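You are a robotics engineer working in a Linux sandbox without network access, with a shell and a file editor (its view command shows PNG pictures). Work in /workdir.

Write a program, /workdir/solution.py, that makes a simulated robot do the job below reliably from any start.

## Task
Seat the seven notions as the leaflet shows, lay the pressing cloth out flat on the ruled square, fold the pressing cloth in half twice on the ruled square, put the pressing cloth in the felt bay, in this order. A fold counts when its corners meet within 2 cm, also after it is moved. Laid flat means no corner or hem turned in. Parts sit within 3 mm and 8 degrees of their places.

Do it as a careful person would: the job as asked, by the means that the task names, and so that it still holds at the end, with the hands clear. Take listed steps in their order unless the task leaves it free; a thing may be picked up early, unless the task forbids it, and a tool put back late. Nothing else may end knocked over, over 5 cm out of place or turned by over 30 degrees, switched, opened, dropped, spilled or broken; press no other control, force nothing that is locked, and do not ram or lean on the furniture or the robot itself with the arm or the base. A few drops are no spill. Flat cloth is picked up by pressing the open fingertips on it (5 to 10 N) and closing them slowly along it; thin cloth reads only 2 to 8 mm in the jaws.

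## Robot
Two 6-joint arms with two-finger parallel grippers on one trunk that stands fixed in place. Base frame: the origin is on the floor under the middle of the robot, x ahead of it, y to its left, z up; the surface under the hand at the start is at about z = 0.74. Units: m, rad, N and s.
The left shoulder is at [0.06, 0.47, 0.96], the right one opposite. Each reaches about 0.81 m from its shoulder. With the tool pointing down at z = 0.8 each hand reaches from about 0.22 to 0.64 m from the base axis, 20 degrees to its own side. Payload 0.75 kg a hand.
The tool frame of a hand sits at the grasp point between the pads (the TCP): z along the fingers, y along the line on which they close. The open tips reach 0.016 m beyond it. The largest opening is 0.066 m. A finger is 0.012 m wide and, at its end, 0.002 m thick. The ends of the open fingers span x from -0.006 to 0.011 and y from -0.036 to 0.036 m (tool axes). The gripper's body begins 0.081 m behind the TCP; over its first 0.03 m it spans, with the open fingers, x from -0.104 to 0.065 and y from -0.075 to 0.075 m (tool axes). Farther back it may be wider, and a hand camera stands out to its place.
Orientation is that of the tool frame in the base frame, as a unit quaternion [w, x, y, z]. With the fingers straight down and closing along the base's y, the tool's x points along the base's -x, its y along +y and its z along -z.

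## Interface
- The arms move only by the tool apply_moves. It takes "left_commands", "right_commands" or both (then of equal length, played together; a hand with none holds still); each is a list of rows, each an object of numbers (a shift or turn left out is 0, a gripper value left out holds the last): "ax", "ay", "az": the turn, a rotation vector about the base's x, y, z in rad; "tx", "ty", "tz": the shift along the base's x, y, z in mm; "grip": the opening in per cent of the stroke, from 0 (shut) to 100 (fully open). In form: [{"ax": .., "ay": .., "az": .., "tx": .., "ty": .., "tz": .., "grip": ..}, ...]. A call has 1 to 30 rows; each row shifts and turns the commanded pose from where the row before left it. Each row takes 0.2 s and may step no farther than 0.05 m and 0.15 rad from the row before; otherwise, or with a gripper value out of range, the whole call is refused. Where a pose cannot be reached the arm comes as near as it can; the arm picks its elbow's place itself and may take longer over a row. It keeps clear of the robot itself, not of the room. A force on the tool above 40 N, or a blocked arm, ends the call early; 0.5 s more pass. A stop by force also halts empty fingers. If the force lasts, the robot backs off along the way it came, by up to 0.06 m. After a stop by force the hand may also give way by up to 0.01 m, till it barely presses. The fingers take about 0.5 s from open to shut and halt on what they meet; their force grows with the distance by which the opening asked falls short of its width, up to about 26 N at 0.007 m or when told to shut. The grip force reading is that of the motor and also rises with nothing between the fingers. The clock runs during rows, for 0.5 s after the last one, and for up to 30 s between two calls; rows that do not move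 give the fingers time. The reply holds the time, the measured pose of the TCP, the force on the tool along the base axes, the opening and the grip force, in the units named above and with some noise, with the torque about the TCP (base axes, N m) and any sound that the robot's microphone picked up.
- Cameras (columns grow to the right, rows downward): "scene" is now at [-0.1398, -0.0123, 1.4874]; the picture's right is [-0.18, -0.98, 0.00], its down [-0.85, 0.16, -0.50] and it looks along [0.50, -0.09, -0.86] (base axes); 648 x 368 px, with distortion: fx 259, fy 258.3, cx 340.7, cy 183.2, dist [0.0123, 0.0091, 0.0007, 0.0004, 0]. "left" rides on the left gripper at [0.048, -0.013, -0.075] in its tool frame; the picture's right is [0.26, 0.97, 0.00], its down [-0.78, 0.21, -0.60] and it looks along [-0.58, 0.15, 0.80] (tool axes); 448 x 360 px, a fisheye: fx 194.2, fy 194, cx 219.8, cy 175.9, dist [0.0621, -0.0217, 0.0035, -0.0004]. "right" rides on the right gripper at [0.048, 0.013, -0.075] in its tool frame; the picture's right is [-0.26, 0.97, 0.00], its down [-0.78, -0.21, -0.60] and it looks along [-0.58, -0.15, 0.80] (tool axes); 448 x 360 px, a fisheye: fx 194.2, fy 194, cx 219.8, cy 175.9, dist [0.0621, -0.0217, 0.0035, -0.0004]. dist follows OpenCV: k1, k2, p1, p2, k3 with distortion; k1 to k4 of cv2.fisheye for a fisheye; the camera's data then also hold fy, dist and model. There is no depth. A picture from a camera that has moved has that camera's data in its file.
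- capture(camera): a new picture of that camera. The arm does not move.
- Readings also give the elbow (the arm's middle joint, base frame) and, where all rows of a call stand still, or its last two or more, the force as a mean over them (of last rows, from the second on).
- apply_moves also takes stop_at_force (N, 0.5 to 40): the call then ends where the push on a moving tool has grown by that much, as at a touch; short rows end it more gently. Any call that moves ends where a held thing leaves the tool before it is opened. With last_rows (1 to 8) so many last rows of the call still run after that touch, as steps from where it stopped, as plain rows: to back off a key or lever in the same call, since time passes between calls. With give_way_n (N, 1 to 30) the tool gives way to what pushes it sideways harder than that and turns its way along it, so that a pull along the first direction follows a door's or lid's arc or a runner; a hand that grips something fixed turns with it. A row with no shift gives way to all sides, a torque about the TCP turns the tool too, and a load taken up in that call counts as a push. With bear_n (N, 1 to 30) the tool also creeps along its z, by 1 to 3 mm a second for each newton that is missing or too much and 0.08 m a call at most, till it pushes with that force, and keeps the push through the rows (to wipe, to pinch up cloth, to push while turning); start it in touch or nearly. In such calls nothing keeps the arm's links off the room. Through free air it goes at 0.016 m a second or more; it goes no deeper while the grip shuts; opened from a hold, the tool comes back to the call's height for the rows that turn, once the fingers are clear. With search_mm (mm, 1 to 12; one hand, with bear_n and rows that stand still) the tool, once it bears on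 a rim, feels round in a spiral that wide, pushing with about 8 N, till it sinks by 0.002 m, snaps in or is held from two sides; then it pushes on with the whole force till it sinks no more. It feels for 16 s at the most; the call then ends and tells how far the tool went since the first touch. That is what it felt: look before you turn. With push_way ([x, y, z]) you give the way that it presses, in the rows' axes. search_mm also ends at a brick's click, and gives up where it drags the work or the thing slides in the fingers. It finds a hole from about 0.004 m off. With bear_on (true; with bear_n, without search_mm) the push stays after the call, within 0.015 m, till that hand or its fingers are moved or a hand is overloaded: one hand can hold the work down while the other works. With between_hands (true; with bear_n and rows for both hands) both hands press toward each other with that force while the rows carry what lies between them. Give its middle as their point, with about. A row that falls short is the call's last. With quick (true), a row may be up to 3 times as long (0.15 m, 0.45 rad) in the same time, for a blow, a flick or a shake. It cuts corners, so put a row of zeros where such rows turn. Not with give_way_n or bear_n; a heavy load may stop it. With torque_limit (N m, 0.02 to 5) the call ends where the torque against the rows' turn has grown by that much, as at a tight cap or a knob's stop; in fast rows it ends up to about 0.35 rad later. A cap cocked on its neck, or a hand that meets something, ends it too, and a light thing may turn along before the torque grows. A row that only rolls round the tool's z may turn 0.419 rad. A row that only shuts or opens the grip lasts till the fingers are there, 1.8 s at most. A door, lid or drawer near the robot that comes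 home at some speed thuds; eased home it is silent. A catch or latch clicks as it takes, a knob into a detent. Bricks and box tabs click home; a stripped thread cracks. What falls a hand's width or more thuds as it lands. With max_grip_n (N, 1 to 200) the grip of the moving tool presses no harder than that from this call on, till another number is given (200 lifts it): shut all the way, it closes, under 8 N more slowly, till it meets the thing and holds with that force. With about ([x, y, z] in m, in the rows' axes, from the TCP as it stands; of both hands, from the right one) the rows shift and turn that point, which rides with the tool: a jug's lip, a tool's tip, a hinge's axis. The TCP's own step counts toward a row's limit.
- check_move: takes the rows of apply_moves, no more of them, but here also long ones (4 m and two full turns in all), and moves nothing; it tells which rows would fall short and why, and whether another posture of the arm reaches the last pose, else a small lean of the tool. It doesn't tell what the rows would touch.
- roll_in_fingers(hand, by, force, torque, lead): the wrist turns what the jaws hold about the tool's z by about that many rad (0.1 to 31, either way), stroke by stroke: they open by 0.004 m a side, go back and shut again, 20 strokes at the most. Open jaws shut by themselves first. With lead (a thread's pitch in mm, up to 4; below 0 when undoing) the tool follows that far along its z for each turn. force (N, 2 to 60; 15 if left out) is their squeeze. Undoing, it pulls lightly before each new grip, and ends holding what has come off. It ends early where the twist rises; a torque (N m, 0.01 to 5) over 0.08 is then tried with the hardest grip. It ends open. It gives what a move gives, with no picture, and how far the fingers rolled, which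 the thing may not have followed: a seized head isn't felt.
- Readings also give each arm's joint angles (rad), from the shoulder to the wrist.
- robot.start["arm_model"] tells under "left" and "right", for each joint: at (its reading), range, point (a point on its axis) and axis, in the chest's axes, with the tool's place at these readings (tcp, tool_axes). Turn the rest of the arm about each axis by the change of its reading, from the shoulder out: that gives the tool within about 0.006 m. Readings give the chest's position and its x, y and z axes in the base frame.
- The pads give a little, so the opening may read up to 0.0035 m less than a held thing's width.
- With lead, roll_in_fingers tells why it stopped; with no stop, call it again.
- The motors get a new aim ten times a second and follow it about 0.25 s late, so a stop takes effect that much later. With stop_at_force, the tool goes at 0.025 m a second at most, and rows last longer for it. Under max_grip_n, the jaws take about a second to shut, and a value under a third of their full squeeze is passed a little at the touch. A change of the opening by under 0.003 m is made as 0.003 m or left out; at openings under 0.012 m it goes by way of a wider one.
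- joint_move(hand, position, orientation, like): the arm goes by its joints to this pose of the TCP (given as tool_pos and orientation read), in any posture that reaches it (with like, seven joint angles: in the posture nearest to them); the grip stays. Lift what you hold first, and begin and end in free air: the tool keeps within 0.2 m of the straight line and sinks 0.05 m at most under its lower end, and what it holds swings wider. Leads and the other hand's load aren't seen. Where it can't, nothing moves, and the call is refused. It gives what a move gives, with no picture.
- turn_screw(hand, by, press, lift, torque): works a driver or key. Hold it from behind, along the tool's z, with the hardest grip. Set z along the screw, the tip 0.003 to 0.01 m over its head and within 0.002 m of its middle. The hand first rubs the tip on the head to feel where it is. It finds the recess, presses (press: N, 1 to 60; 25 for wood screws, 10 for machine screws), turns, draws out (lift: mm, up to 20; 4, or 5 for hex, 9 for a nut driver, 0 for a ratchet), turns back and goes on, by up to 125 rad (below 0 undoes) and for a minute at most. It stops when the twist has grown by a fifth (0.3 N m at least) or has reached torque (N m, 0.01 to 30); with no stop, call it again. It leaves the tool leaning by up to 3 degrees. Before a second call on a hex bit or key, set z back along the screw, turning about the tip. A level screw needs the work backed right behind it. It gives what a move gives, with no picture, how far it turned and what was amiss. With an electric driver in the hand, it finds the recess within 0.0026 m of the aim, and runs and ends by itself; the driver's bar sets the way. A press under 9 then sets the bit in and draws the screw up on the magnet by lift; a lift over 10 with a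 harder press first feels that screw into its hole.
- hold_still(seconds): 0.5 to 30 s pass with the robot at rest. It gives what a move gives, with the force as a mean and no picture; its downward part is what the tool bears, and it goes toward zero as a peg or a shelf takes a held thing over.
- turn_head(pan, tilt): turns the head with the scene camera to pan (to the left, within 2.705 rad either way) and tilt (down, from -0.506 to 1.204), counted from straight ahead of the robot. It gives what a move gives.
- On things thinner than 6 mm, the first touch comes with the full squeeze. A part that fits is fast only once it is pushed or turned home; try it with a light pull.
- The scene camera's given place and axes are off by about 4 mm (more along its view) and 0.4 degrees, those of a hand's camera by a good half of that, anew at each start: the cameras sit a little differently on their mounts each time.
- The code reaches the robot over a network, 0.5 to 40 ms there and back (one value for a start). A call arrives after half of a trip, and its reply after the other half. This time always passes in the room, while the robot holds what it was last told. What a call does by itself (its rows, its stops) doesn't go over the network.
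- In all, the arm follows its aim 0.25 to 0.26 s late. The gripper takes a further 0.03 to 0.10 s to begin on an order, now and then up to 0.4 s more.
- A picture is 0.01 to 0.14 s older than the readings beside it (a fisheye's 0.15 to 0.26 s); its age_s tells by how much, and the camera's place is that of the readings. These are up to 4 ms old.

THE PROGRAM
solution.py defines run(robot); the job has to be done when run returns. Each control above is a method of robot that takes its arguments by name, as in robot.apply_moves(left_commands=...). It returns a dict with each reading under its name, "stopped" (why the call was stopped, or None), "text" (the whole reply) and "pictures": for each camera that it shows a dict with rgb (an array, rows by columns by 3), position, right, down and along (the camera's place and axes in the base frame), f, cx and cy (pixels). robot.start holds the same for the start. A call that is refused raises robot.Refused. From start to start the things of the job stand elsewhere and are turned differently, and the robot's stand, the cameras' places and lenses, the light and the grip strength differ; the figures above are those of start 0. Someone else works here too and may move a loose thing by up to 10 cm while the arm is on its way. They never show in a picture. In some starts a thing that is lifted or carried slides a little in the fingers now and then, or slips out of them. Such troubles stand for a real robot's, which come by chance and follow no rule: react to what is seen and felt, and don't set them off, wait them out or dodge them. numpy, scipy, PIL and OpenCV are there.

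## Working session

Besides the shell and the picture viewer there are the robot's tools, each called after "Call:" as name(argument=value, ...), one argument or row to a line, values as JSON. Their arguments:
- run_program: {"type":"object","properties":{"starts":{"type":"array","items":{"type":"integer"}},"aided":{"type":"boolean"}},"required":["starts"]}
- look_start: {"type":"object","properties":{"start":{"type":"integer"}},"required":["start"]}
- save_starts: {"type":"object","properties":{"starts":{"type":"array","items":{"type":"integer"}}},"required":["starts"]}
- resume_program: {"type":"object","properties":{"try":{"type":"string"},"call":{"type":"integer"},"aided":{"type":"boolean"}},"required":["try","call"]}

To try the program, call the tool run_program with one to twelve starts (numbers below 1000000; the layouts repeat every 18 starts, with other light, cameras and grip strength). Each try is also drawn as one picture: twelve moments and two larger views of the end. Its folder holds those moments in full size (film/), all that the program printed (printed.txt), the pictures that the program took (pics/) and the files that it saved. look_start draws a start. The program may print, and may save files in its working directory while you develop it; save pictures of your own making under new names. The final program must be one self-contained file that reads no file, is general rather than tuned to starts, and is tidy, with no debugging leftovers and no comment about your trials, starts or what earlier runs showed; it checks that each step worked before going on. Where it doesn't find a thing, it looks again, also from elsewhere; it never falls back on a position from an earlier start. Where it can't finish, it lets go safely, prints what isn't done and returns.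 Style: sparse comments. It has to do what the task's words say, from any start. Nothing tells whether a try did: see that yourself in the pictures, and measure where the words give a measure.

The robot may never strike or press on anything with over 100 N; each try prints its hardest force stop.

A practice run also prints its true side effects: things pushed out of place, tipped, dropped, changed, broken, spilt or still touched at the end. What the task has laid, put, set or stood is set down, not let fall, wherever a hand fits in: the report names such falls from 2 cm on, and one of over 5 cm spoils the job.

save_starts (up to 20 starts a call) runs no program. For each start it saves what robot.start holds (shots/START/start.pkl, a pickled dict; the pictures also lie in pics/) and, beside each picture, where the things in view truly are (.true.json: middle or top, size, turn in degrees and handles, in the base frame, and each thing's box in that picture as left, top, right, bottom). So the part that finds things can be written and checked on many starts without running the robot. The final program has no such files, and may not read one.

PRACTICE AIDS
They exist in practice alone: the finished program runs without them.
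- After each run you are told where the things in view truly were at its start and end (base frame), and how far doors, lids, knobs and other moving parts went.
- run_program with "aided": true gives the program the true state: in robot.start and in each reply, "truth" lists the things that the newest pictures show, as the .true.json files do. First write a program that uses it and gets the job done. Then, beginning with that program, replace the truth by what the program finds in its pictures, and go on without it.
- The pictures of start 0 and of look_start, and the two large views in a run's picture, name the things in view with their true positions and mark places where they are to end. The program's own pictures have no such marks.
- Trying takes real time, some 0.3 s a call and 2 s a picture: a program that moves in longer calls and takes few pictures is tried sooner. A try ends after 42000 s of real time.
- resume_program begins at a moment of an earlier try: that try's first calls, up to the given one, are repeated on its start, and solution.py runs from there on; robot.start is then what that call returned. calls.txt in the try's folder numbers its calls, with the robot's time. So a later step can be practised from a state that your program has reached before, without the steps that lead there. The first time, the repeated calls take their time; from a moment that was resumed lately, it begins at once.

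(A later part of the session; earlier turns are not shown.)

```bash
cd /workdir; cat src/f_notions.py; python3 - <<'E'
from dev import *
V=views('194_start62'); print([(v.call,v.tag) for v in V if v.call>290])
E
```

```text
OVERHEAD = 0.835
PITCHES = (0, -0.15, 0.15, -0.3, 0.3, -0.45, 0.45, -0.6)
# Places and yaws from the middle of the ruled square.
LOOKOUTS = {"left": [(-0.07, 0.32, 0.2, -0.2), (-0.07, 0.44, 0.2, -0.2), (0.02, 0.27, 0.2, -0.3), (-0.12, 0.44, 0.16, -1.5),
                     (-0.12, 0.32, 0.16, -1.3), (-0.08, 0.17, 0.2, -0.6), (0.04, 0.24, 0.16, -0.3), (-0.12, 0.26, 0.16, 0.9),
                     (0.0, 0.46, 0.17, 0.0)],
            "right": [(-0.08, -0.3, 0.19, 0.0), (-0.1, -0.25, 0.2, -0.5), (-0.08, -0.38, 0.2, 0.5), (-0.02, -0.3, 0.24, 0.0),
                      (-0.12, -0.2, 0.17, 1.4), (-0.08, -0.1, 0.2, 0.3), (-0.08, 0.03, 0.2, 0.6), (0.03, -0.08, 0.2, 0.4)]}


def tray_solids(tray, notions):
    """The tray's walls and the things that stand on its board."""
    x, y = BAY_SIZE / 2
    walls = [([-x - 0.007, -y - 0.007], [-x, y + 0.007]), ([x, -y - 0.007], [x + 0.007, y + 0.007]),
             ([-x, -y - 0.007], [x, -y]), ([-x, y], [x, y + 0.007])]
    solids = [Solid(tray, BAY + np.r_[low, -BOARD], BAY + np.r_[high, 0.028]) for low, high in walls]
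    for notion in notions:
        empty = (notion.radius + 0.005 if notion.ringed else 0.006, notion.entry)
        solids.append(post(tray(notion.seat), *((notion.radius + 0.003, notion.height) if notion.seated else empty)))
    return solids


def loose(notions):
    return [notion for notion in notions if not notion.seated and notion.pose is not None]


def obstacles(rig, notions, but):
    others = [notion for notion in notions if notion is not but]
    return surroundings(rig) + [notion.solid() for notion in loose(others)] + tray_solids(rig.tray, others)


def clear_look(rig, arm):
    view = look_on_mat(rig, arm)
    view.clear = in_clear(view)
    return view


def rise_to(arm, z):
    return arm.pose.shifted(UP * max(0, z - tip_of(arm)[2]))


def lookouts(rig, arm, near=None):
    """Takes the hand to its lookouts one by one, those first that are near a given place."""
    rig.make_way(arm)
    poses = [arm.over(rig.mat([x, y, z]), yaw) for x, y, z, yaw in LOOKOUTS[arm.name]]
    for pose in poses if near is None else sorted(poses, key=lambda pose: length((pose.p - near)[:2])):
        rig.go(arm, [rise_to(arm, OVERHEAD), pose], within=0.02)
        yield


def floor_plan(rig):
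    """Where loose notions may stand."""
    plan = Plan((0.18, rig.mat.p[0] + 0.2), rig.mat.p[1] + np.array([-0.52, 0.62]), 0.0015, TABLE + 0.003)
    plan.points[(np.abs(rig.tray.local(plan.points)[..., :2]) < [0.18, 0.125]).all(-1), 2] = rig.tray.p[2]
    plan.points[(np.abs(rig.mat.local(plan.points)[..., :2]) < [0.18, 0.17]).all(-1) & (plan.points[..., 2] < TABLE + BOARD), 2] = TABLE
    return plan


def identify(notions, views, plan):
    """Places those notions anew that were not known or whose old place these views show; False if some are missing."""
    sought = [notion for notion in notions if not notion.seated and (notion.pose is None or any(map(notion.in_sight, views)))]
    taken = [notion for notion in notions if notion not in sought]

    def place(notion, colour, least):
        poses = [pose for rating, pose in sightings(notion, views, plan, 30)
                 if rating * 0.5 ** sum(length(pose.p - p) < 0.015 for p in notion.missed_at) > least
                 and all(length((pose.p - other.pose.p)[:2]) > 0.8 * (other.radius + notion.radius) for other in taken)
                 and (not notion.thread or thread_colour(views, pose.p) == colour)]
        notion.pose = poses[0] if poses else None
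        taken.extend([notion] * bool(poses))

    for notion in sorted(sought, key=lambda notion: -notion.radius):
        place(notion, notion.thread, 0.21 if len(views) < 8 else 0.12)
    reels = [notion for notion in sought if notion.thread and notion.pose is None]
    if len(reels) == 1 and len(views) > 4:
        place(reels[0], None, 0.35)
    return len(taken) == len(notions)


def find_notions(rig, notions, near=None):
    """Looks from more and more places while loose notions are missing."""
    views, plan = [], floor_plan(rig)
    for arm in rig.arms[::-1 if near is not None and near[1] < rig.mat.p[1] + 0.18 else 1]:
        rig.let_go([arm], OPENING, 1)
        for _ in lookouts(rig, arm, near):
            views.append(clear_look(rig, arm))
            if len(views) >= 2 + (near is None) and identify(notions, views, plan):
                return


def spot(notion, view, within=0.02):
    """The notion's pose if the view shows it standing about where it was."""
    x, y, z = notion.pose.p
    plan = Plan((x - 0.04 - within, x + 0.04 + within), (y - 0.04 - within, y + 0.04 + within), 0.001, z)
    for _, pose in sightings(notion, [view], plan, 3):
        if length(pose.p - notion.pose.p) < within:
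            return pose
    fits = [notion.fit(view, view.clear, notion.pose.shifted(UP * z), [0.003, 0.003, 0.002, 0, 0, 0], [8, 5, 3, 2]) for z in (0, -0.005, 0.005)]
    return next((fit.pose for fit in fits if fit.shown > 0.7 and fit.share > 0.65), None)


def holding(hold, foot, yaw):
    """The hand's pose that stands what it holds at this place."""
    return Pose(foot, turn(UP * yaw)) * hold.inverse()


def ways(arm, hold, foot, width, solids):
    """The yaws at which the hand fits in at this place, each after its cost, the easiest first."""
    options = []
    for swing in np.radians(np.arange(-150, 151, 10)):
        pose = holding(hold, foot, arm.outward(foot) + swing)
        room = clearance(pose, width, solids) if arm.reaches(pose) else 0
        if room > 0:
            options.append((0.1 * swing ** 2 + 3 * max(0, 1 - room / 0.012) ** 2, arm.outward(foot) + swing))
    return sorted(options)


def plan_pick(arm, notion, goal, solids, twist=None):
    """The easiest hold and yaw for taking the notion so that it can be stood at the goal, turned by the twist."""
    options = []
    for pitch in PITCHES:
        R = tool_axes(0.0, [pitch, 0])
        hold = Pose(UP * notion.waist - R @ [0, 0, TIP - (notion.waist - notion.tips) / np.cos(pitch)], R).inverse()
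        puts = ways(arm, hold, goal, 2 * notion.radius + 0.01, solids)
        takes = ways(arm, hold, notion.pose.p, 2 * notion.radius + 0.014, solids) if puts else []
        options += [(a + b + 3 * abs(pitch), hold, take) for (a, take), (b, put) in itertools.product(takes, puts)
                    if twist is None or abs(wrap(put - take - twist)) < 0.09]
        if any(cost < 0.3 + 3 * abs(pitch) for cost, _, _ in options):
            break
    return min(options, key=lambda option: option[0])[1:] if options else None


def holds(arm, notion):
    return 1.45 * notion.radius - 0.002 < arm.width < 2 * notion.radius + 0.003


def check_hold(arm, notion, view):
    """Measures how the notion sits between the fingers; False if it is not there."""
    if not holds(arm, notion):
        return False
    hand, clear = view.pose * view.mount.inverse(), np.ones_like(view.clear)
    fit = notion.fit(view, clear, hand * notion.hold, [0.002, 0.0005, 0.002, 0.002, notion.height / 2, 0], [5, 3, 2, 2])
    if fit.share < 0.7:
        fits = [notion.fit(view, clear, hand * notion.hold * Pose([x, 0, z], turn([0, tilt, 0])), [0.004, 0.0005, 0.004, 0.002, 0.1, 0], [8, 5, 3, 2])
                for x, z, tilt in lattice([-0.004, 0, 0.004], [0.005, 0, -0.005, -0.01], [-0.2, 0, 0.2])]
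        fits = [other for other in fits if abs((hand.local(other.pose(UP * notion.waist)) - notion.hold(UP * notion.waist))[0]) < 0.007]
        fit = max([fit] + fits, key=lambda other: other.share + 0.18 * (other is fit))
    if fit.share > 0.5:
        notion.hold = hand.inverse() * fit.pose
    notion.pose = hand * notion.hold
    return True


def approach(rig, arm, notion, choose):
    """Takes the open hand to just over the notion while looking at it; gives the hold and yaw, or None."""
    height, last = OVERHEAD - notion.pose.p[2], None
    for _ in range(6):
        way = choose()
        if way is None:
            return None
        goal = holding(way[0], notion.pose.p, way[1])
        near = last is not None and length(last.p - goal.p) < 0.005 and length(last.twist_to(goal)[3:]) < 0.2
        if near and height < notion.height + 0.011:
            return way
        if near:
            height = notion.height + 0.01
            rig.go(arm, goal.shifted(UP * (height - notion.tips)), 0.015, min(2 * notion.radius + 0.022, OPENING), 0.002)
        else:
            height = OVERHEAD - notion.pose.p[2]
            rig.go(arm, [rise_to(arm, OVERHEAD), goal.shifted(UP * (height - notion.tips))], width=OPENING, within=0.006)
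        view, last = clear_look(rig, arm), goal
        seen = spot(notion, view)
        if seen is None:
            notion.missed_at.append(notion.pose.p)
            return None
        notion.pose = Pose(at_height(seen.p, notion.pose.p[2]), seen.R)
        if notion.cue is yellow and notion.tab is None:
            notion.tab = tab_bearing(view, seen)
    return None


def pick_up(rig, arm, notion, choose):
    rig.make_way(arm)
    way = approach(rig, arm, notion, choose)
    if way is None:
        return False
    hold, yaw = way
    pose, opening = holding(hold, notion.pose.p, yaw), min(2 * notion.radius + 0.014, OPENING)
    if rig.move({arm: [pose.shifted(UP * (notion.height - notion.tips + 0.006)), pose]}, 0.007, {arm: opening}):
        rig.settle({arm: pose}, 0.0018, 3)
        rig.grip({arm: 2 * notion.radius - 0.003}, 4)
        rig.grip({arm: 0.0}, 2)
        notion.hold = arm.pose.inverse() * Pose(notion.pose.p, turn(UP * yaw))
        notion.hold.p[1] = 0
        notion.tab = None if notion.tab is None else notion.tab - yaw
        rig.move({arm: arm.pose.shifted(UP * 0.015)}, 0.008)
        if check_hold(arm, notion, clear_look(rig, arm)):
            return True
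    rig.let_go([arm], opening)
    return False


def carry(rig, arm, notion, goal, solids):
    """Takes the held notion to above the goal, no higher than what lies between asks for."""
    points = np.concatenate([hand_points(arm.width), notion.hold(notion.points)])
    for level in np.arange(max((goal * notion.hold).p[2], TABLE + 0.022), 0.84, 0.01):
        route = [pose.shifted(UP * max(0, level - (pose * notion.hold).p[2])) for pose in (arm.pose, goal)]
        if all(solid.gap(arm.between(*route, t)(points)) > 0.02 for t in np.linspace(0, 1, 25) for solid in solids if solid is not PLATFORM):
            break
    return rig.go(arm, route, 0.022, within=0.004) and holds(arm, notion)


def release(rig, arm, notion):
    rig.grip({arm: arm.width + 0.003}, 3)
    rig.let_go([arm], 2 * notion.radius + 0.009, 2)
    rig.move({arm: [arm.pose.shifted(UP * (notion.height - notion.tips + 0.004)), rise_to(arm, OVERHEAD)]}, 0.012)


def relay_place(rig, solids):
    """A free crossing of the ruling that both hands reach."""
    aim = np.array([max(0.31, rig.mat.p[0] - 0.15), min(0.0, rig.mat.p[1] + 0.15), TABLE])
    return min(rig.mat(lattice(*np.outer(MAT, np.arange(-3, 4) / 8), [0])),
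               key=lambda p: length(p - aim) + 5 * max(0, 0.06 - min(solid.gap(p[None] + UP * 0.01) for solid in solids)))


def stand_at_relay(rig, arm, notion, solids):
    place = relay_place(rig, solids)
    for _ in range(3):
        options = ways(arm, notion.hold, place, arm.width + 0.012, solids)
        yaw = options[0][1] if options else arm.outward(place)
        if not (carry(rig, arm, notion, holding(notion.hold, place + UP * 0.01, yaw), solids) and check_hold(arm, notion, clear_look(rig, arm))):
            return False
        if notion.pose.R[2, 2] > 0.97:
            break
    rig.go(arm, holding(notion.hold, place + UP * 0.006, yaw), 0.01, within=0.003)
    rig.move({arm: holding(notion.hold, place - UP * 0.0005, yaw)}, 0.003)
    release(rig, arm, notion)
    notion.pose = Pose(place, np.eye(3))
    return True


def hand_over(rig, arm, notion, notions):
    """Stands the notion on the ruled square, where the right hand takes it best."""
    solids = obstacles(rig, notions, notion)
    return (pick_up(rig, arm, notion, lambda: plan_pick(arm, notion, relay_place(rig, solids), solids))
            and stand_at_relay(rig, arm, notion, solids))


def look_at_tray(rig, notions, held=None):
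    """The view of the right camera with the tray's pose in it, which also checks what the hand holds."""
    view = clear_look(rig, rig.right)
    if held and not check_hold(rig.right, held, view):
        return view, None
    hidden = [held.pose(held.points)] if held else []
    hidden += [notion.pose(notion.points) for notion in notions if notion.seated]
    tray = see_tray(view, rig.tray, hidden)
    if tray is not None:
        rig.tray = flat_pose(0, 0, bearing(tray.R[:, 0]), TABLE + BOARD)
        rig.tray.p[:2] = (tray([-0.12, 0, 0]) - rig.tray([-0.12, 0, 0]))[:2]
        for notion in notions:
            if notion.seated:
                notion.pose = rig.tray * Pose(notion.seat, np.eye(3))
    return view, tray


def find_tray(rig, notions):
    if rig.right.width < 0.002:
        rig.let_go([rig.right], OPENING, 1)
    if not any(look_at_tray(rig, notions)[1] for _ in lookouts(rig, rig.right)):
        raise Failed("the fitting tray was not found")


def off_seat(rig, notion, notions):
    """Where the held notion's foot is from its seat and how much it tilts, with the seat's place; None if unseen."""
    tray = look_at_tray(rig, notions, notion)[1]
    if tray is None:
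        return None
    seat = tray(notion.seat)
    return notion.pose.p - seat, length(np.cross(notion.pose.R[:, 2], tray.R[:, 2])), seat


def line_up(rig, notion, notions, yaw, aim):
    """Brings the held notion to this offset from its seat and gives the seat's place; None if that is not near."""
    for _ in range(4):
        seen = off_seat(rig, notion, notions)
        if seen is None or length((seen[0] - aim)[:2]) > 0.015:
            return None
        off, tilt, seat = seen
        if length((off - aim)[:2]) < 0.002 and abs((off - aim)[2]) < 0.004 and tilt < 0.05:
            break
        rig.go(rig.right, holding(notion.hold, seat + aim, yaw), 0.008, within=0.0012)
    return seat


def insert(rig, notion, notions, yaw):
    """Lowers the notion onto its seat; where it catches on the way in, it is tried a little aside."""
    arm = rig.right
    for aside in [np.zeros(3)] * 2 + list(0.0015 * heading(np.array([0, 2, 1, 3]) * np.pi / 2)):
        seat = line_up(rig, notion, notions, yaw, aside + UP * (notion.entry + 0.007))
        if seat is None:
            return False
        rig.move({arm: [holding(notion.hold, seat + aside + UP * (notion.entry + z), yaw) for z in (0.003, -0.005)]}, 0.0025)
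        seen = off_seat(rig, notion, notions)
        if seen is None:
            return False
        off, tilt, seat = seen
        if off[2] < notion.entry - 0.0025 and length(off[:2]) < 0.0035 and tilt < (0.17 if notion.ringed else 0.09):
            tips = (tip_of(arm) - notion.pose.p)[2]
            low = max(0.0015, notion.ringed * (notion.entry + 0.002 - tips))
            if off[2] > low + 0.001:
                rig.move({arm: arm.pose.shifted(UP * (low - off[2]))}, 0.004)
            return True
        rig.move({arm: arm.pose.shifted(UP * (notion.entry + 0.007 - off[2]))}, 0.005)
    return False


def sits_home(rig, notion, notions):
    notion.seated, notion.pose = True, rig.tray * Pose(notion.seat, np.eye(3))
    view, tray = look_at_tray(rig, notions)
    home = (tray or rig.tray) * Pose(notion.seat, np.eye(3))
    fit = notion.fit(view, view.clear, home, [0.002, 0.002, 0.0003, 0.02, 0.02, 0], [5, 3, 2, 2], notion.ringed * (notion.entry + 0.003) - 0.001)
    off = home.local(fit.pose(UP * notion.height / 2)) - UP * notion.height / 2
    tilt = length(np.cross(fit.pose.R[:, 2], home.R[:, 2]))
    notion.seated = fit.share > 0.4 and length(off[:2]) < 0.0045 and off[2] < 0.006 and tilt < 0.14
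    return notion.seated


def plan_seating(rig, notion, solids):
    """The tape measure's tab is to face the tray's front, as on the leaflet."""
    twist = None if notion.tab is None else bearing(-rig.tray.R[:, 0]) - notion.tab
    return plan_pick(rig.right, notion, rig.tray(notion.seat), solids, twist)


def seat_notion(rig, notion, notions):
    arm, solids = rig.right, obstacles(rig, notions, notion)
    if not pick_up(rig, arm, notion, lambda: plan_seating(rig, notion, solids)):
        return False
    for _ in range(3):
        seat, solids = rig.tray(notion.seat), obstacles(rig, notions, notion)
        options = ways(arm, notion.hold, seat, arm.width + 0.009, solids)
        if not options:
            return False
        yaw = options[0][1]
        if notion.tab is not None:
            wanted = bearing(-rig.tray.R[:, 0]) - notion.tab
            yaw = wanted if any(abs(wrap(wanted - option[1])) < 0.18 for option in options) else yaw
        above = holding(notion.hold, seat + UP * (notion.entry + 0.008), yaw)
        if not carry(rig, arm, notion, above, solids + [Solid(rig.tray, [-0.18, -0.125, -BOARD], [0.18, 0.125, 0.03])]):
            return False
        if insert(rig, notion, notions, yaw):
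            release(rig, arm, notion)
            return sits_home(rig, notion, notions)
        if not holds(arm, notion) or length(rig.tray(notion.seat) - seat) < 0.01:
            return False
    return False


def seat_notions(rig):
    notions = the_notions()
    find_tray(rig, notions)
    for notion in notions:
        near, relayed = None, False
        for _ in range(10):
            if notion.pose is None:
                find_notions(rig, notions, near)
            if notion.pose is None:
                break
            notion.tab = None
            arm = rig.right if length(rig.right.lean_to_reach(notion.pose.p + UP * 0.03)) == 0 else rig.left
            if relayed or (arm is rig.right and notion.cue is not yellow and plan_seating(rig, notion, obstacles(rig, notions, notion))):
                arm, relayed = rig.right, False
                if seat_notion(rig, notion, notions):
                    break
            else:
                relayed = hand_over(rig, arm, notion, notions)
            if not relayed and notion.hold is not None and holds(arm, notion):
                relayed = stand_at_relay(rig, arm, notion, obstacles(rig, notions, notion))
            if not relayed:
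                near, notion.pose = arm.pose.p, None
            if arm is rig.right and not relayed:
                find_tray(rig, notions)
        if not notion.seated:
            raise Failed(f"the {notion.name} could not be seated")
    return notions


def make_room(rig, notions):
    """Notes where the two trays stand, and moves the cloth's place aside if one is on the ruled square."""
    left = pink_tray_edge(survey(rig).view, rig.mat)
    right = rig.mat.local(rig.tray(lattice([-0.18, 0.18], [0.125], [0])))[:, 1].max()
    rig.fixtures = tray_solids(rig.tray, notions) + [Solid(rig.mat, [-0.22, left, 0], [0.05, left + 0.26, 0.013])]
    rig.free, middle = (right + 0.01, left - 0.008), (left + right) / 2
    rig.cloth_y = np.clip(np.clip(0, min(right + 0.18, middle), max(left - 0.175, middle)), -0.02, 0.035)
[(292, 'L clear_look<approach'), (299, 'L clear_look<approach'), (305, 'L clear_look<pick_up'), (310, 'L clear_look<stand_at_relay'), (321, 'R clear_look<approach'), (326, 'R clear_look<approach'), (334, 'R clear_look<pick_up'), (338, 'R clear_look<look_at_tray'), (343, 'R clear_look<look_at_tray'), (346, 'R clear_look<look_at_tray'), (352, 'R clear_look<look_at_tray'), (358, 'L clear_look<find_notions'), (361, 'L clear_look<find_notions'), (364, 'L clear_look<find_notions'), (368, 'L clear_look<find_notions'), (371, 'L clear_look<find_notions'), (375, 'L clear_look<find_notions'), (379, 'L clear_look<find_notions'), (383, 'L clear_look<find_notions'), (387, 'L clear_look<find_notions'), (392, 'R clear_look<find_notions'), (395, 'R clear_look<find_notions'), (399, 'R clear_look<find_notions'), (403, 'R clear_look<find_notions'), (406, 'R clear_look<find_notions'), (410, 'R clear_look<find_notions'), (413, 'R clear_look<find_notions'), (416, 'R clear_look<find_notions')]
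```

```bash
cd /workdir; cat src/f_notion_sight.py; cat > t62.py <<'E'
from dev import *
V=views('194_start62'); print([(v.call,v.tag[:1]+v.tag[-12:]) for v in V if 'find_notions' in v.tag and v.call<350])
W=[v for v in V if v.call>355][:9]; ims=[]; N=the_notions(); n=N[4]
for v in W:
    v.clear=in_clear(v); p=at_height(tpos(v,'round tape measure'),TABLE+0.004); ims.append(label(zoom(v,p+UP*0.01,0.05,180)[0],f'{v.call} {v.sure}'))
    f=n.fit(v,v.clear,Pose(p,np.eye(3)),[0.003,0.003,0.002,0,0,0],[8,5,3,2]); print(v.call,round(f.share,2),round(f.shown,2),(1e3*(f.pose.p-p)).round(), sample(v.rgb,v.project(p+[0.012,0,0.022])).round(), sample(v.rgb,v.project(p+[-0.025,0,0.012])).round())
plan=Plan((0.18,0.6),(-0.1,0.44),0.0015,TABLE+0.003)
for k in 2,4,9: print([(round(r,2),q.p) for r,q in sightings(n,W[:k],plan,30)][:3])
show('a',montage(ims,9,1.0))
E
python3 t62.py
```

```text
def darkness(r, g, b):
    return -np.log(r + g + b + 30) / 0.9


def glint(r, g, b):
    return np.log(np.minimum(g, b) + 10) / 0.35


def yellow(r, g, b):
    return (np.minimum(r, g) - b) / (g + 10) / 0.25


def teal(r, g, b):
    return (np.minimum(g, b) - r) / (g + 10) / 0.5


def rose(r, g, b):
    return (r + b - 2 * g - 3 * np.maximum(g - b, 0)) / (r + g + 20) / 0.2


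class Notion:
    """A round thing made of parts from the top down; its cue marks one ring of radii against another at some height."""

    def __init__(self, name, parts, cue, strict, rings, seat, entry, grip, thread=None):
        self.name, self.parts, self.cue, self.strict, self.thread = name, parts, cue, strict, thread
        self.level, self.rings = rings[0] / 1e3, np.array(rings[1:]) / 1e3
        self.seat, self.entry = np.r_[TRAY_MARKS[seat][0], 0], entry / 1e3
        self.tips, self.waist = np.array(grip) / 1e3
        self.ringed = TRAY_MARKS[seat][1].radius > parts[-1].radius and not thread
        self.radius, self.height = max(part.radius for part in parts), max(part.height for part in parts)
        self.points = np.concatenate([part.points[::4] for part in parts])
        self.pose = self.hold = self.tab = None
        self.seated, self.missed_at = False, []

    def solid(self):
        return Solid(self.pose, [-self.radius] * 2 + [0], [self.radius] * 2 + [self.height], self.radius)

    def outline(self, view, pose):
        curves, covers = [], []
        for part in self.parts[::1 if pose.local(view.pose.p)[2] > self.height / 2 else -1]:
            points, along = part.outline(pose, view.pose.p, 0.002)
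            uv = view.project(points).astype(np.float32)
            free = np.array([all(cv2.pointPolygonTest(cover, tuple(map(float, p)), True) < -2 for cover in covers) for p in uv])
            curves.append((points[free], along[free], np.full(free.sum(), part.dark)))
            covers.append(uv)
        return joined(curves)

    def fit(self, view, clear, pose, spread, spans, above=-1.0):
        """Fits its outline; share is the part of it that lies on edges, among the part that is shown."""
        curve = self.outline(view, pose)
        points, along, dark = (part[pose.local(curve[0])[:, 2] > above] for part in curve)
        middle = pose * flat_pose(0, 0, 0, self.height / 2)
        fit = fit_outline(view, (points, along), middle, edges(view, clear, dark), spread, spans, 0.06)
        shown = sample(clear, view.project(fit.change(points))) > 0.5
        near = np.abs(fit.miss) < 0.5 + 0.0004 * view.focal[0] / length(middle.p - view.pose.p)
        fit.pose, fit.shown, fit.share = fit.change * pose, shown.mean(), near.sum() / max(shown.sum(), 1)
        return fit

    def response(self, view, plan):
        """How much each place of the plan looks like its foot, and whether that can be told."""
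        uv = view.project(plan.points + UP * self.level)
        cue = sample(self.cue(*np.moveaxis(blur(view.rgb, 0.6), -1, 0)).astype(np.float32), uv)
        half = int(self.rings.max() / plan.cell) + 1
        radius = length(np.moveaxis(np.indices((2 * half + 1,) * 2) - half, 0, -1)) * plan.cell
        inner, outer = (((radius >= a) & (radius <= b)).astype(np.float32) for a, b in self.rings)
        seen = (cv2.filter2D(sample(view.clear, uv), -1, outer / outer.sum()) > 0.99) & (length(plan.points - view.pose.p) < 0.35)
        rough = np.sqrt(np.maximum(cv2.filter2D(cue * cue, -1, outer / outer.sum()) - cv2.filter2D(cue, -1, outer / outer.sum()) ** 2, 0))
        return np.tanh(cv2.filter2D(cue, -1, inner / inner.sum() - outer / outer.sum()) - self.strict * rough) * seen, seen

    def in_sight(self, view):
        return length(view.pose.p - self.pose.p) < 0.3 and sample(view.clear, view.project(self.pose(self.points))).min() > 0.5


class Pincushion(Notion):
    def fit(self, view, clear, pose, spread, spans, above=-1.0):
        """Its outline hardly shows a tilt, but its ring of pins does."""
        fit = super().fit(view, clear, pose, [*spread[:3], 0, 0, 0], spans, 0.0145)
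        if max(spread[3:]) > 0.01:
            redness = np.clip((view.rgb[..., 0] + 5) / (view.rgb[..., 1] + 10), 0, 1)
            pins = blur(cv2.morphologyEx(redness, cv2.MORPH_TOPHAT, disc(5)), 1.0)
            middle, ring = flat_pose(0, 0, 0, 0.022), circle([0, 0, 0.038], 0.0095, 60)[0]
            tilts = lattice(*(np.radians(np.arange(-30, 31, 2)) if free > 0.01 else [0] for free in spread[3:]))
            fit.pose = max((fit.pose * middle * Pose(np.zeros(3), turn(tilt)) * middle.inverse() for tilt in tilts),
                           key=lambda tilted: sample(pins, view.project(tilted(ring))).mean())
        return fit


def thread_colour(views, foot):
    """The colour of the thread on a reel at this place, from the view that shows most of its side."""
    best = (0.42, None)
    for view in views:
        way = view.pose.p - foot
        slant = length(way[:2]) / way[2]
        if best[0] < slant < 1.3 and length(way) < 0.4:
            uv = view.project(foot + 0.0148 * heading(bearing(way) + np.linspace(-0.6, 0.6, 5)) + UP * (0.021 - 0.002 / slant))
            r, g, b = np.median(sample(view.rgb, uv), 0)
            if sample(view.clear, uv).min() > 0.5 and g < 90:
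                best = (slant, "red" if r > 2.2 * g else "blue" if b > 1.12 * g + 1 else "black")
    return best[1]


def tab_bearing(view, pose):
    """Which way the tape measure's white tab points; None if it doesn't stand out."""
    angles = np.radians(np.arange(0, 360, 2.0))
    white = glint(*np.moveaxis(view.rgb, -1, 0)).astype(np.float32)
    near, far = (np.mean([sample(white, view.project(pose(r * heading(angles) + UP * 0.016))) for r in radii], 0)
                 for radii in ((0.0232, 0.024, 0.0248), (0.028, 0.03)))
    tab, beside, beyond = (ndimage.uniform_filter1d(ring, size, mode="wrap") for ring, size in ((near, 9), (near, 27), (far, 9)))
    rating = ndimage.gaussian_filter1d(np.minimum(1.5 * (tab - beside), tab - beyond + 0.3), 1.5, mode="wrap")
    return bearing(pose.R @ heading(angles[np.argmax(rating)])) if rating.max() > 0.3 else None


def the_notions():
    """In the leaflet's order."""
    reel = [Turned((3.5, 38.7), dark=True), Turned((16.2, 36.9), (16.2, 39.5), (15.2, 40)),
            Turned((14.8, 4), (14.8, 37), dark=True), Turned((15.2, 0), (16.2, 0.5), (16.2, 3))]
    thimble = [Turned((5.9, 23)), Turned((10.2, 0), (10.2, 2.5), (8.4, 19))]
    tape = [Turned((7.2, 22)), Turned((21.9, 0), (22.5, 3), (22.5, 18.5), (20, 22))]
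    cushion = [Turned((17.5, 15), (19.1, 22), (17.5, 30), (12, 35), (5, 38)), Turned((18, 0), (18, 14), dark=True)]
    pen = [Turned((8, 45), (8, 47), (7.4, 54), (3.1, 64)), Turned((7.5, 0), (7.5, 44))]
    return [Notion(colour + " reel", reel, darkness, 2.0, (40, (0, 2.5), (6, 12)), seat, 28, (13, 30), colour)
            for seat, colour in enumerate(("blue", "red", "black"))] + [
        Notion("thimble", thimble, glint, 0.0, (22, (0, 4), (7.5, 10)), 3, 14, (10, 14)),
        Notion("tape measure", tape, yellow, 0.5, (20, (17, 22), (25, 32)), 4, 8, (12, 16)),
        Pincushion("pincushion", cushion, teal, 0.5, (27, (0, 16), (22, 28)), 5, 8, (13, 22)),
        Notion("chalk pen", pen, rose, 0.0, (51, (0, 5), (11, 16)), 6, 22, (30, 41))]


def sightings(notion, views, plan, count=5):
    """Upright poses at which these views show such a thing, each after its rating, the best first."""
    responses, seen = map(np.array, zip(*(notion.response(view, plan) for view in views)))
    responses = np.sort(np.where(seen, ndimage.maximum_filter(responses, (1, 3, 3)), -9), 0)[::-1][:3]
    weights = (responses > -9) * np.array([0.6, 0.3, 0.1])[:len(responses), None, None]
    mean = blur((responses * weights).sum(0) / (weights.sum(0) + 0.1), 1)
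    peaks = np.argwhere((mean == ndimage.maximum_filter(mean, int(0.02 / plan.cell))) & (mean > 0.2))
    found = []
    for index in sorted(map(tuple, peaks), key=lambda index: -mean[index])[:count]:
        fits = [notion.fit(view, view.clear, Pose(plan.points[index], np.eye(3)), [0.003, 0.003, 0.001, 0, 0, 0], [4, 2, 2])
                for view in views if length(plan.points[index] - view.pose.p) < 0.35]
        fits = sorted((fit for fit in fits if fit.shown > 0.7), key=lambda fit: -fit.share)[:3]
        share = np.mean([fit.share for fit in fits]) if fits else 0
        if share > 0.48 and mean[index] * share ** 2 > 0.12:
            found.append((mean[index] * share ** 2, Pose(np.median([fit.pose.p for fit in fits], 0), np.eye(3))))
    return sorted(found, key=lambda item: -item[0])
[(36, 'Lfind_notions'), (39, 'Lfind_notions'), (42, 'Lfind_notions'), (46, 'Lfind_notions'), (49, 'Lfind_notions'), (54, 'Lfind_notions'), (57, 'Lfind_notions'), (61, 'Lfind_notions'), (65, 'Lfind_notions'), (71, 'Rfind_notions'), (74, 'Rfind_notions'), (78, 'Rfind_notions'), (82, 'Rfind_notions'), (86, 'Rfind_notions'), (90, 'Rfind_notions'), (93, 'Rfind_notions'), (96, 'Rfind_notions')]
358 0.48 1.0 [1. 1. 1.] [238. 255. 262.] [235. 200. 180.]
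361 0.75 0.79 [1. 1. 2.] [238. 255. 236.] [238. 213. 204.]
364 0.32 1.0 [ 3.  6. -1.] [238. 255. 262.] [237. 222. 221.]
368 0.56 0.51 [ 2. -0.  0.] [74. 52. 40.] [238. 220. 196.]
371 0.45 1.0 [1. 0. 1.] [238. 255. 262.] [178. 119.  65.]
375 0.48 1.0 [ 2.  1. -0.] [237. 253. 256.] [238. 218. 209.]
379 0.4 1.0 [ 1. -2.  4.] [238. 253. 256.] [237. 223. 223.]
383 0.57 1.0 [ 2.  0. -0.] [237. 255. 249.] [238. 222. 200.]
387 0.47 1.0 [ 1. -1.  4.] [238. 255. 262.] [238. 247. 250.]
[(np.float64(0.15), array([0.3873, 0.1874, 0.7446]))]
[]
[]
```

View /workdir/view/a.png

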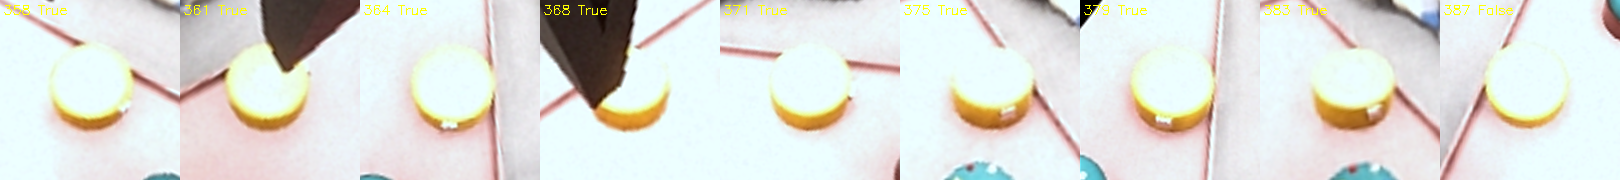

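```bash
cd /workdir && wc -l src/*.py && cat build.py && cat p.sh && cat e70.py
```

```text
   270 src/a_geometry.py
   295 src/b_robot.py
   144 src/c_mat.py
   213 src/d_cloth_sight.py
   126 src/e_tray_sight.py
   144 src/f_notion_sight.py
   393 src/f_notions.py
   449 src/g_cloth.py
   308 src/h_fold.py
   107 src/i_job.py
  2449 total
import sys, glob, pickle
src="\n\n".join(open(f).read() for f in sorted(glob.glob('/workdir/src/*.py')))
if len(sys.argv)>1:
    src+="\n\n"+open('/workdir/devhook.py').read()+"\n\n"
    if len(sys.argv)>2:
        A=[pickle.load(open(f,'rb'))[1] for r in sys.argv[2].split(',') for f in glob.glob(f'/workdir/runs/{r}*/log.pkl')]
        src+="STATE="+repr(A[0][max(A[0])])+"\nSTATES_AT="+repr({s['clock']:s for S in A for s in S.values() if 'clock' in s})+"\n"
    src+=open(sys.argv[1]).read()
open('/workdir/solution.py','w').write(src)
compile(src,'solution','exec')
#!/bin/bash
# p.sh eN.py RUN 'params'
cd /workdir; (echo "$3"; cat $1) > ep.py; ./x.sh ep.py $2
def corners_mm():
    return (1e3*(np.array(SPY.truth['pressing cloth']['own_corners'])-SPY.truth['ruled square']['top'])).round().astype(int)
def note(tag,ok=True):
    mark(RIG,tag)
    if 'pressing cloth' not in SPY.truth: BRIEF2.append(f"{SPY.n} {tag}{'' if ok else ' NO'}"); return
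    T=corners_mm(); g=sorted(int(length(a-b)) for a,b in itertools.combinations(T,2) if length(a-b)<100); g=g[-1:] if len(g)>2 else g
    print('   ',T.tolist(),'top',round(1e3*(SPY.truth['pressing cloth']['top_z']-TABLE)),g)
    BRIEF2.append(f"{SPY.n} {tag}{'' if ok else ' NO'} {g or SPY.truth['pressing cloth']['lies_open']}")
def wrap_fn(name,f,cls=None):
    o=getattr(cls,name) if cls else globals()[name]
    def g(*a,**k):
        r=o(*a,**k); f(r,*a); return r
    setattr(cls,name,g) if cls else globals().__setitem__(name,g)
LAST={}
def say(name,f=lambda r:r,cls=None): wrap_fn(name,lambda r,*a:print(SPY.n,name,None if r is None else f(r),[round(1e3*x.width,1) for x in RIG.arms]),cls)
def shape():
    c=LAST['cloth']; C=c.sheet(); [d for d in LOG if not d['fisheye']][-1]['tag']='state'; print('    area',round(c.area/0.09,3),round(c.enclosed,2),C and round(1e3*c.dent(C)),C and [(mm(k.p)[:2],round(1e3*k.short)) for k in C])
wrap_fn('survey',lambda r,*a:LAST.update(cloth=r))
def diags(r,rig,c):
    C=c.sheet(); T=corners_mm() if 'pressing cloth' in SPY.truth else np.zeros((4,3)); print('   diags seen',[round(1e3*length(C[a].p-C[b].p)) for a,b in((3,1),(0,2))],'true',length((T[:2]-T[2:])[:,:2]).round(),length((T-np.roll(T,-1,0))[:,:2]).round())
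wrap_fn('square_up',diags)
def told(r,c,sh,lee=1):
    if LAST.get('told') is not c and sh!=WHOLE: LAST['told']=c; note({STRIP:'f1',TURNED_STRIP:'turn',QUARTER:'f2' if lee==1 else 'q'}[sh],r); shape()
    elif not r: print('   not',sh)
wrap_fn('lies_as',told)
wrap_fn('smooth',lambda r,*a:(note('flat',r is not None),shape()))
wrap_fn('hang_and_lay',lambda r,*a:r or note('hang',False))
wrap_fn('stow',lambda r,*a:(note('stowed',r),LOG[-1].update(tag='state laid')))
wrap_fn('make_room',lambda r,*a:'STATE' in globals() or note('seated'))
for n in 'sweep_out draw_out pinch_edge lay_out release_cloth shift_corner shift_cloth take_two_corners first_fold second_fold take_by_fold square_up shake_out put_down'.split(): say(n)
say('loose_corner',lambda p:mm(p)[:2]); say('close_look',lambda c:(mm(c.p)[:2],round(1e3*c.short),round(1e6*c.missing)))
wrap_fn('choose_pair',lambda *a:LOG[-1].update(tag='state pair'))
say('choose_pair',lambda r:([(mm(c.p)[:2],c.blue,float(round(c.misfit,2))) for c in r[:2]],r[2]))
say('landing',lambda e:([mm(tip_of(x)) for x in RIG.arms],[mm(p)[:2] for p in e.values()],'pressing cloth' in SPY.truth and corners_mm().tolist()),Page)
say('take',cls=Page); say('take',cls=Crease)
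_dt=draw_taut
def draw_taut(rig,cloth):
    if Q.get('taut'): _dt(rig,cloth)
wrap_fn('landing',lambda *a:keep('held page',RIG.look(RIG.right),spot=tip_of(RIG.right)),Page)
def body(robot):
    try: chain(robot)
    finally:
        if Q.get('brief'): BRIEF.append(' | '.join(BRIEF2))
def chain(robot):
    exec(Q.get('do',''),globals())
    if 'STATE' not in globals() and not Q.get('cloth'):
        n=[0]
        def limit(*a):
            n[0]+=1
            if n[0]>Q.get('rounds',2): raise Failed('dev limit')
            return _saf(*a)
        _saf=spread_and_fold; globals()['spread_and_fold']=limit
        return real_run(robot)
    global NOTIONS
    if Q.get('cloth'):
        rig,L,R=begin(robot); NOTIONS=the_notions(); find_tray(rig,NOTIONS); make_room(rig,NOTIONS)
    else: rig,L,R=resume(robot)
    if Q.get('k'): rig.folded_side=np.array(Q['k'],float)
    S=Q.get('first',0); cloth=None
    if S:
        steps=[(first_fold,WHOLE,STRIP),(turn_strip,STRIP,TURNED_STRIP),(second_fold,TURNED_STRIP,QUARTER)]
        cloth=smooth(rig) if S==1 else survey(rig)
        for step in steps[max(S-2,0):Q.get('last',9)-1]: cloth=reshape(rig,cloth,*step)
        if Q.get('last',9)<5 or (cloth is not None and stow(rig,cloth,NOTIONS)): return
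    for k in range(Q.get('rounds',3 if S==0 else 0)):
        if Q.get('last')==1:
            if hang_and_lay(rig) and smooth(rig): return
            continue
        cloth=spread_and_fold(rig)
        if cloth is not None and stow(rig,cloth,NOTIONS): return
```

```bash
cd /workdir && cat src/f_notion_sight.py
```

```text
def darkness(r, g, b):
    return -np.log(r + g + b + 30) / 0.9


def glint(r, g, b):
    return np.log(np.minimum(g, b) + 10) / 0.35


def yellow(r, g, b):
    return (np.minimum(r, g) - b) / (g + 10) / 0.25


def teal(r, g, b):
    return (np.minimum(g, b) - r) / (g + 10) / 0.5


def rose(r, g, b):
    return (r + b - 2 * g - 3 * np.maximum(g - b, 0)) / (r + g + 20) / 0.2


class Notion:
    """A round thing made of parts from the top down; its cue marks one ring of radii against another at some height."""

    def __init__(self, name, parts, cue, strict, rings, seat, entry, grip, thread=None):
        self.name, self.parts, self.cue, self.strict, self.thread = name, parts, cue, strict, thread
        self.level, self.rings = rings[0] / 1e3, np.array(rings[1:]) / 1e3
        self.seat, self.entry = np.r_[TRAY_MARKS[seat][0], 0], entry / 1e3
        self.tips, self.waist = np.array(grip) / 1e3
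        self.ringed = TRAY_MARKS[seat][1].radius > parts[-1].radius and not thread
        self.radius, self.height = max(part.radius for part in parts), max(part.height for part in parts)
        self.points = np.concatenate([part.points[::4] for part in parts])
        self.pose = self.hold = self.tab = None
        self.seated, self.missed_at = False, []

    def solid(self):
        return Solid(self.pose, [-self.radius] * 2 + [0], [self.radius] * 2 + [self.height], self.radius)

    def outline(self, view, pose):
        curves, covers = [], []
        for part in self.parts[::1 if pose.local(view.pose.p)[2] > self.height / 2 else -1]:
            points, along = part.outline(pose, view.pose.p, 0.002)
            uv = view.project(points).astype(np.float32)
            free = np.array([all(cv2.pointPolygonTest(cover, tuple(map(float, p)), True) < -2 for cover in covers) for p in uv])
            curves.append((points[free], along[free], np.full(free.sum(), part.dark)))
            covers.append(uv)
        return joined(curves)

    def fit(self, view, clear, pose, spread, spans, above=-1.0):
        """Fits its outline; share is the part of it that lies on edges, among the part that is shown."""
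        curve = self.outline(view, pose)
        points, along, dark = (part[pose.local(curve[0])[:, 2] > above] for part in curve)
        middle = pose * flat_pose(0, 0, 0, self.height / 2)
        fit = fit_outline(view, (points, along), middle, edges(view, clear, dark), spread, spans, 0.06)
        shown = sample(clear, view.project(fit.change(points))) > 0.5
        near = np.abs(fit.miss) < 0.5 + 0.0004 * view.focal[0] / length(middle.p - view.pose.p)
        fit.pose, fit.shown, fit.share = fit.change * pose, shown.mean(), near.sum() / max(shown.sum(), 1)
        return fit

    def response(self, view, plan):
        """How much each place of the plan looks like its foot, and whether that can be told."""
        uv = view.project(plan.points + UP * self.level)
        cue = sample(self.cue(*np.moveaxis(blur(view.rgb, 0.6), -1, 0)).astype(np.float32), uv)
        half = int(self.rings.max() / plan.cell) + 1
        radius = length(np.moveaxis(np.indices((2 * half + 1,) * 2) - half, 0, -1)) * plan.cell
        inner, outer = (((radius >= a) & (radius <= b)).astype(np.float32) for a, b in self.rings)
        seen = (cv2.filter2D(sample(view.clear, uv), -1, outer / outer.sum()) > 0.99) & (length(plan.points - view.pose.p) < 0.35)
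        rough = np.sqrt(np.maximum(cv2.filter2D(cue * cue, -1, outer / outer.sum()) - cv2.filter2D(cue, -1, outer / outer.sum()) ** 2, 0))
        return np.tanh(cv2.filter2D(cue, -1, inner / inner.sum() - outer / outer.sum()) - self.strict * rough) * seen, seen

    def in_sight(self, view):
        return length(view.pose.p - self.pose.p) < 0.3 and sample(view.clear, view.project(self.pose(self.points))).min() > 0.5


class Pincushion(Notion):
    def fit(self, view, clear, pose, spread, spans, above=-1.0):
        """Its outline hardly shows a tilt, but its ring of pins does."""
        fit = super().fit(view, clear, pose, [*spread[:3], 0, 0, 0], spans, 0.0145)
        if max(spread[3:]) > 0.01:
            redness = np.clip((view.rgb[..., 0] + 5) / (view.rgb[..., 1] + 10), 0, 1)
            pins = blur(cv2.morphologyEx(redness, cv2.MORPH_TOPHAT, disc(5)), 1.0)
            middle, ring = flat_pose(0, 0, 0, 0.022), circle([0, 0, 0.038], 0.0095, 60)[0]
            tilts = lattice(*(np.radians(np.arange(-30, 31, 2)) if free > 0.01 else [0] for free in spread[3:]))
            fit.pose = max((fit.pose * middle * Pose(np.zeros(3), turn(tilt)) * middle.inverse() for tilt in tilts),
                           key=lambda tilted: sample(pins, view.project(tilted(ring))).mean())
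        return fit


def thread_colour(views, foot):
    """The colour of the thread on a reel at this place, from the view that shows most of its side."""
    best = (0.42, None)
    for view in views:
        way = view.pose.p - foot
        slant = length(way[:2]) / way[2]
        if best[0] < slant < 1.3 and length(way) < 0.4:
            uv = view.project(foot + 0.0148 * heading(bearing(way) + np.linspace(-0.6, 0.6, 5)) + UP * (0.021 - 0.002 / slant))
            r, g, b = np.median(sample(view.rgb, uv), 0)
            if sample(view.clear, uv).min() > 0.5 and g < 90:
                best = (slant, "red" if r > 2.2 * g else "blue" if b > 1.12 * g + 1 else "black")
    return best[1]


def tab_bearing(view, pose):
    """Which way the tape measure's white tab points; None if it doesn't stand out."""
    angles = np.radians(np.arange(0, 360, 2.0))
    white = glint(*np.moveaxis(view.rgb, -1, 0)).astype(np.float32)
    near, far = (np.mean([sample(white, view.project(pose(r * heading(angles) + UP * 0.016))) for r in radii], 0)
                 for radii in ((0.0232, 0.024, 0.0248), (0.028, 0.03)))
    tab, beside, beyond = (ndimage.uniform_filter1d(ring, size, mode="wrap") for ring, size in ((near, 9), (near, 27), (far, 9)))
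    rating = ndimage.gaussian_filter1d(np.minimum(1.5 * (tab - beside), tab - beyond + 0.3), 1.5, mode="wrap")
    return bearing(pose.R @ heading(angles[np.argmax(rating)])) if rating.max() > 0.3 else None


def the_notions():
    """In the leaflet's order."""
    reel = [Turned((3.5, 38.7), dark=True), Turned((16.2, 36.9), (16.2, 39.5), (15.2, 40)),
            Turned((14.8, 4), (14.8, 37), dark=True), Turned((15.2, 0), (16.2, 0.5), (16.2, 3))]
    thimble = [Turned((5.9, 23)), Turned((10.2, 0), (10.2, 2.5), (8.4, 19))]
    tape = [Turned((7.2, 22)), Turned((21.9, 0), (22.5, 3), (22.5, 18.5), (20, 22))]
    cushion = [Turned((17.5, 15), (19.1, 22), (17.5, 30), (12, 35), (5, 38)), Turned((18, 0), (18, 14), dark=True)]
    pen = [Turned((8, 45), (8, 47), (7.4, 54), (3.1, 64)), Turned((7.5, 0), (7.5, 44))]
    return [Notion(colour + " reel", reel, darkness, 2.0, (40, (0, 2.5), (6, 12)), seat, 28, (13, 30), colour)
            for seat, colour in enumerate(("blue", "red", "black"))] + [
        Notion("thimble", thimble, glint, 0.0, (22, (0, 4), (7.5, 10)), 3, 14, (10, 14)),
        Notion("tape measure", tape, yellow, 0.5, (20, (17, 22), (25, 32)), 4, 8, (12, 16)),
        Pincushion("pincushion", cushion, teal, 0.5, (27, (0, 16), (22, 28)), 5, 8, (13, 22)),
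        Notion("chalk pen", pen, rose, 0.0, (51, (0, 5), (11, 16)), 6, 22, (30, 41))]


def sightings(notion, views, plan, count=5):
    """Upright poses at which these views show such a thing, each after its rating, the best first."""
    responses, seen = map(np.array, zip(*(notion.response(view, plan) for view in views)))
    responses = np.sort(np.where(seen, ndimage.maximum_filter(responses, (1, 3, 3)), -9), 0)[::-1][:3]
    weights = (responses > -9) * np.array([0.6, 0.3, 0.1])[:len(responses), None, None]
    mean = blur((responses * weights).sum(0) / (weights.sum(0) + 0.1), 1)
    peaks = np.argwhere((mean == ndimage.maximum_filter(mean, int(0.02 / plan.cell))) & (mean > 0.2))
    found = []
    for index in sorted(map(tuple, peaks), key=lambda index: -mean[index])[:count]:
        fits = [notion.fit(view, view.clear, Pose(plan.points[index], np.eye(3)), [0.003, 0.003, 0.001, 0, 0, 0], [4, 2, 2])
                for view in views if length(plan.points[index] - view.pose.p) < 0.35]
        fits = sorted((fit for fit in fits if fit.shown > 0.7), key=lambda fit: -fit.share)[:3]
        share = np.mean([fit.share for fit in fits]) if fits else 0
        if share > 0.48 and mean[index] * share ** 2 > 0.12:
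            found.append((mean[index] * share ** 2, Pose(np.median([fit.pose.p for fit in fits], 0), np.eye(3))))
    return sorted(found, key=lambda item: -item[0])
```

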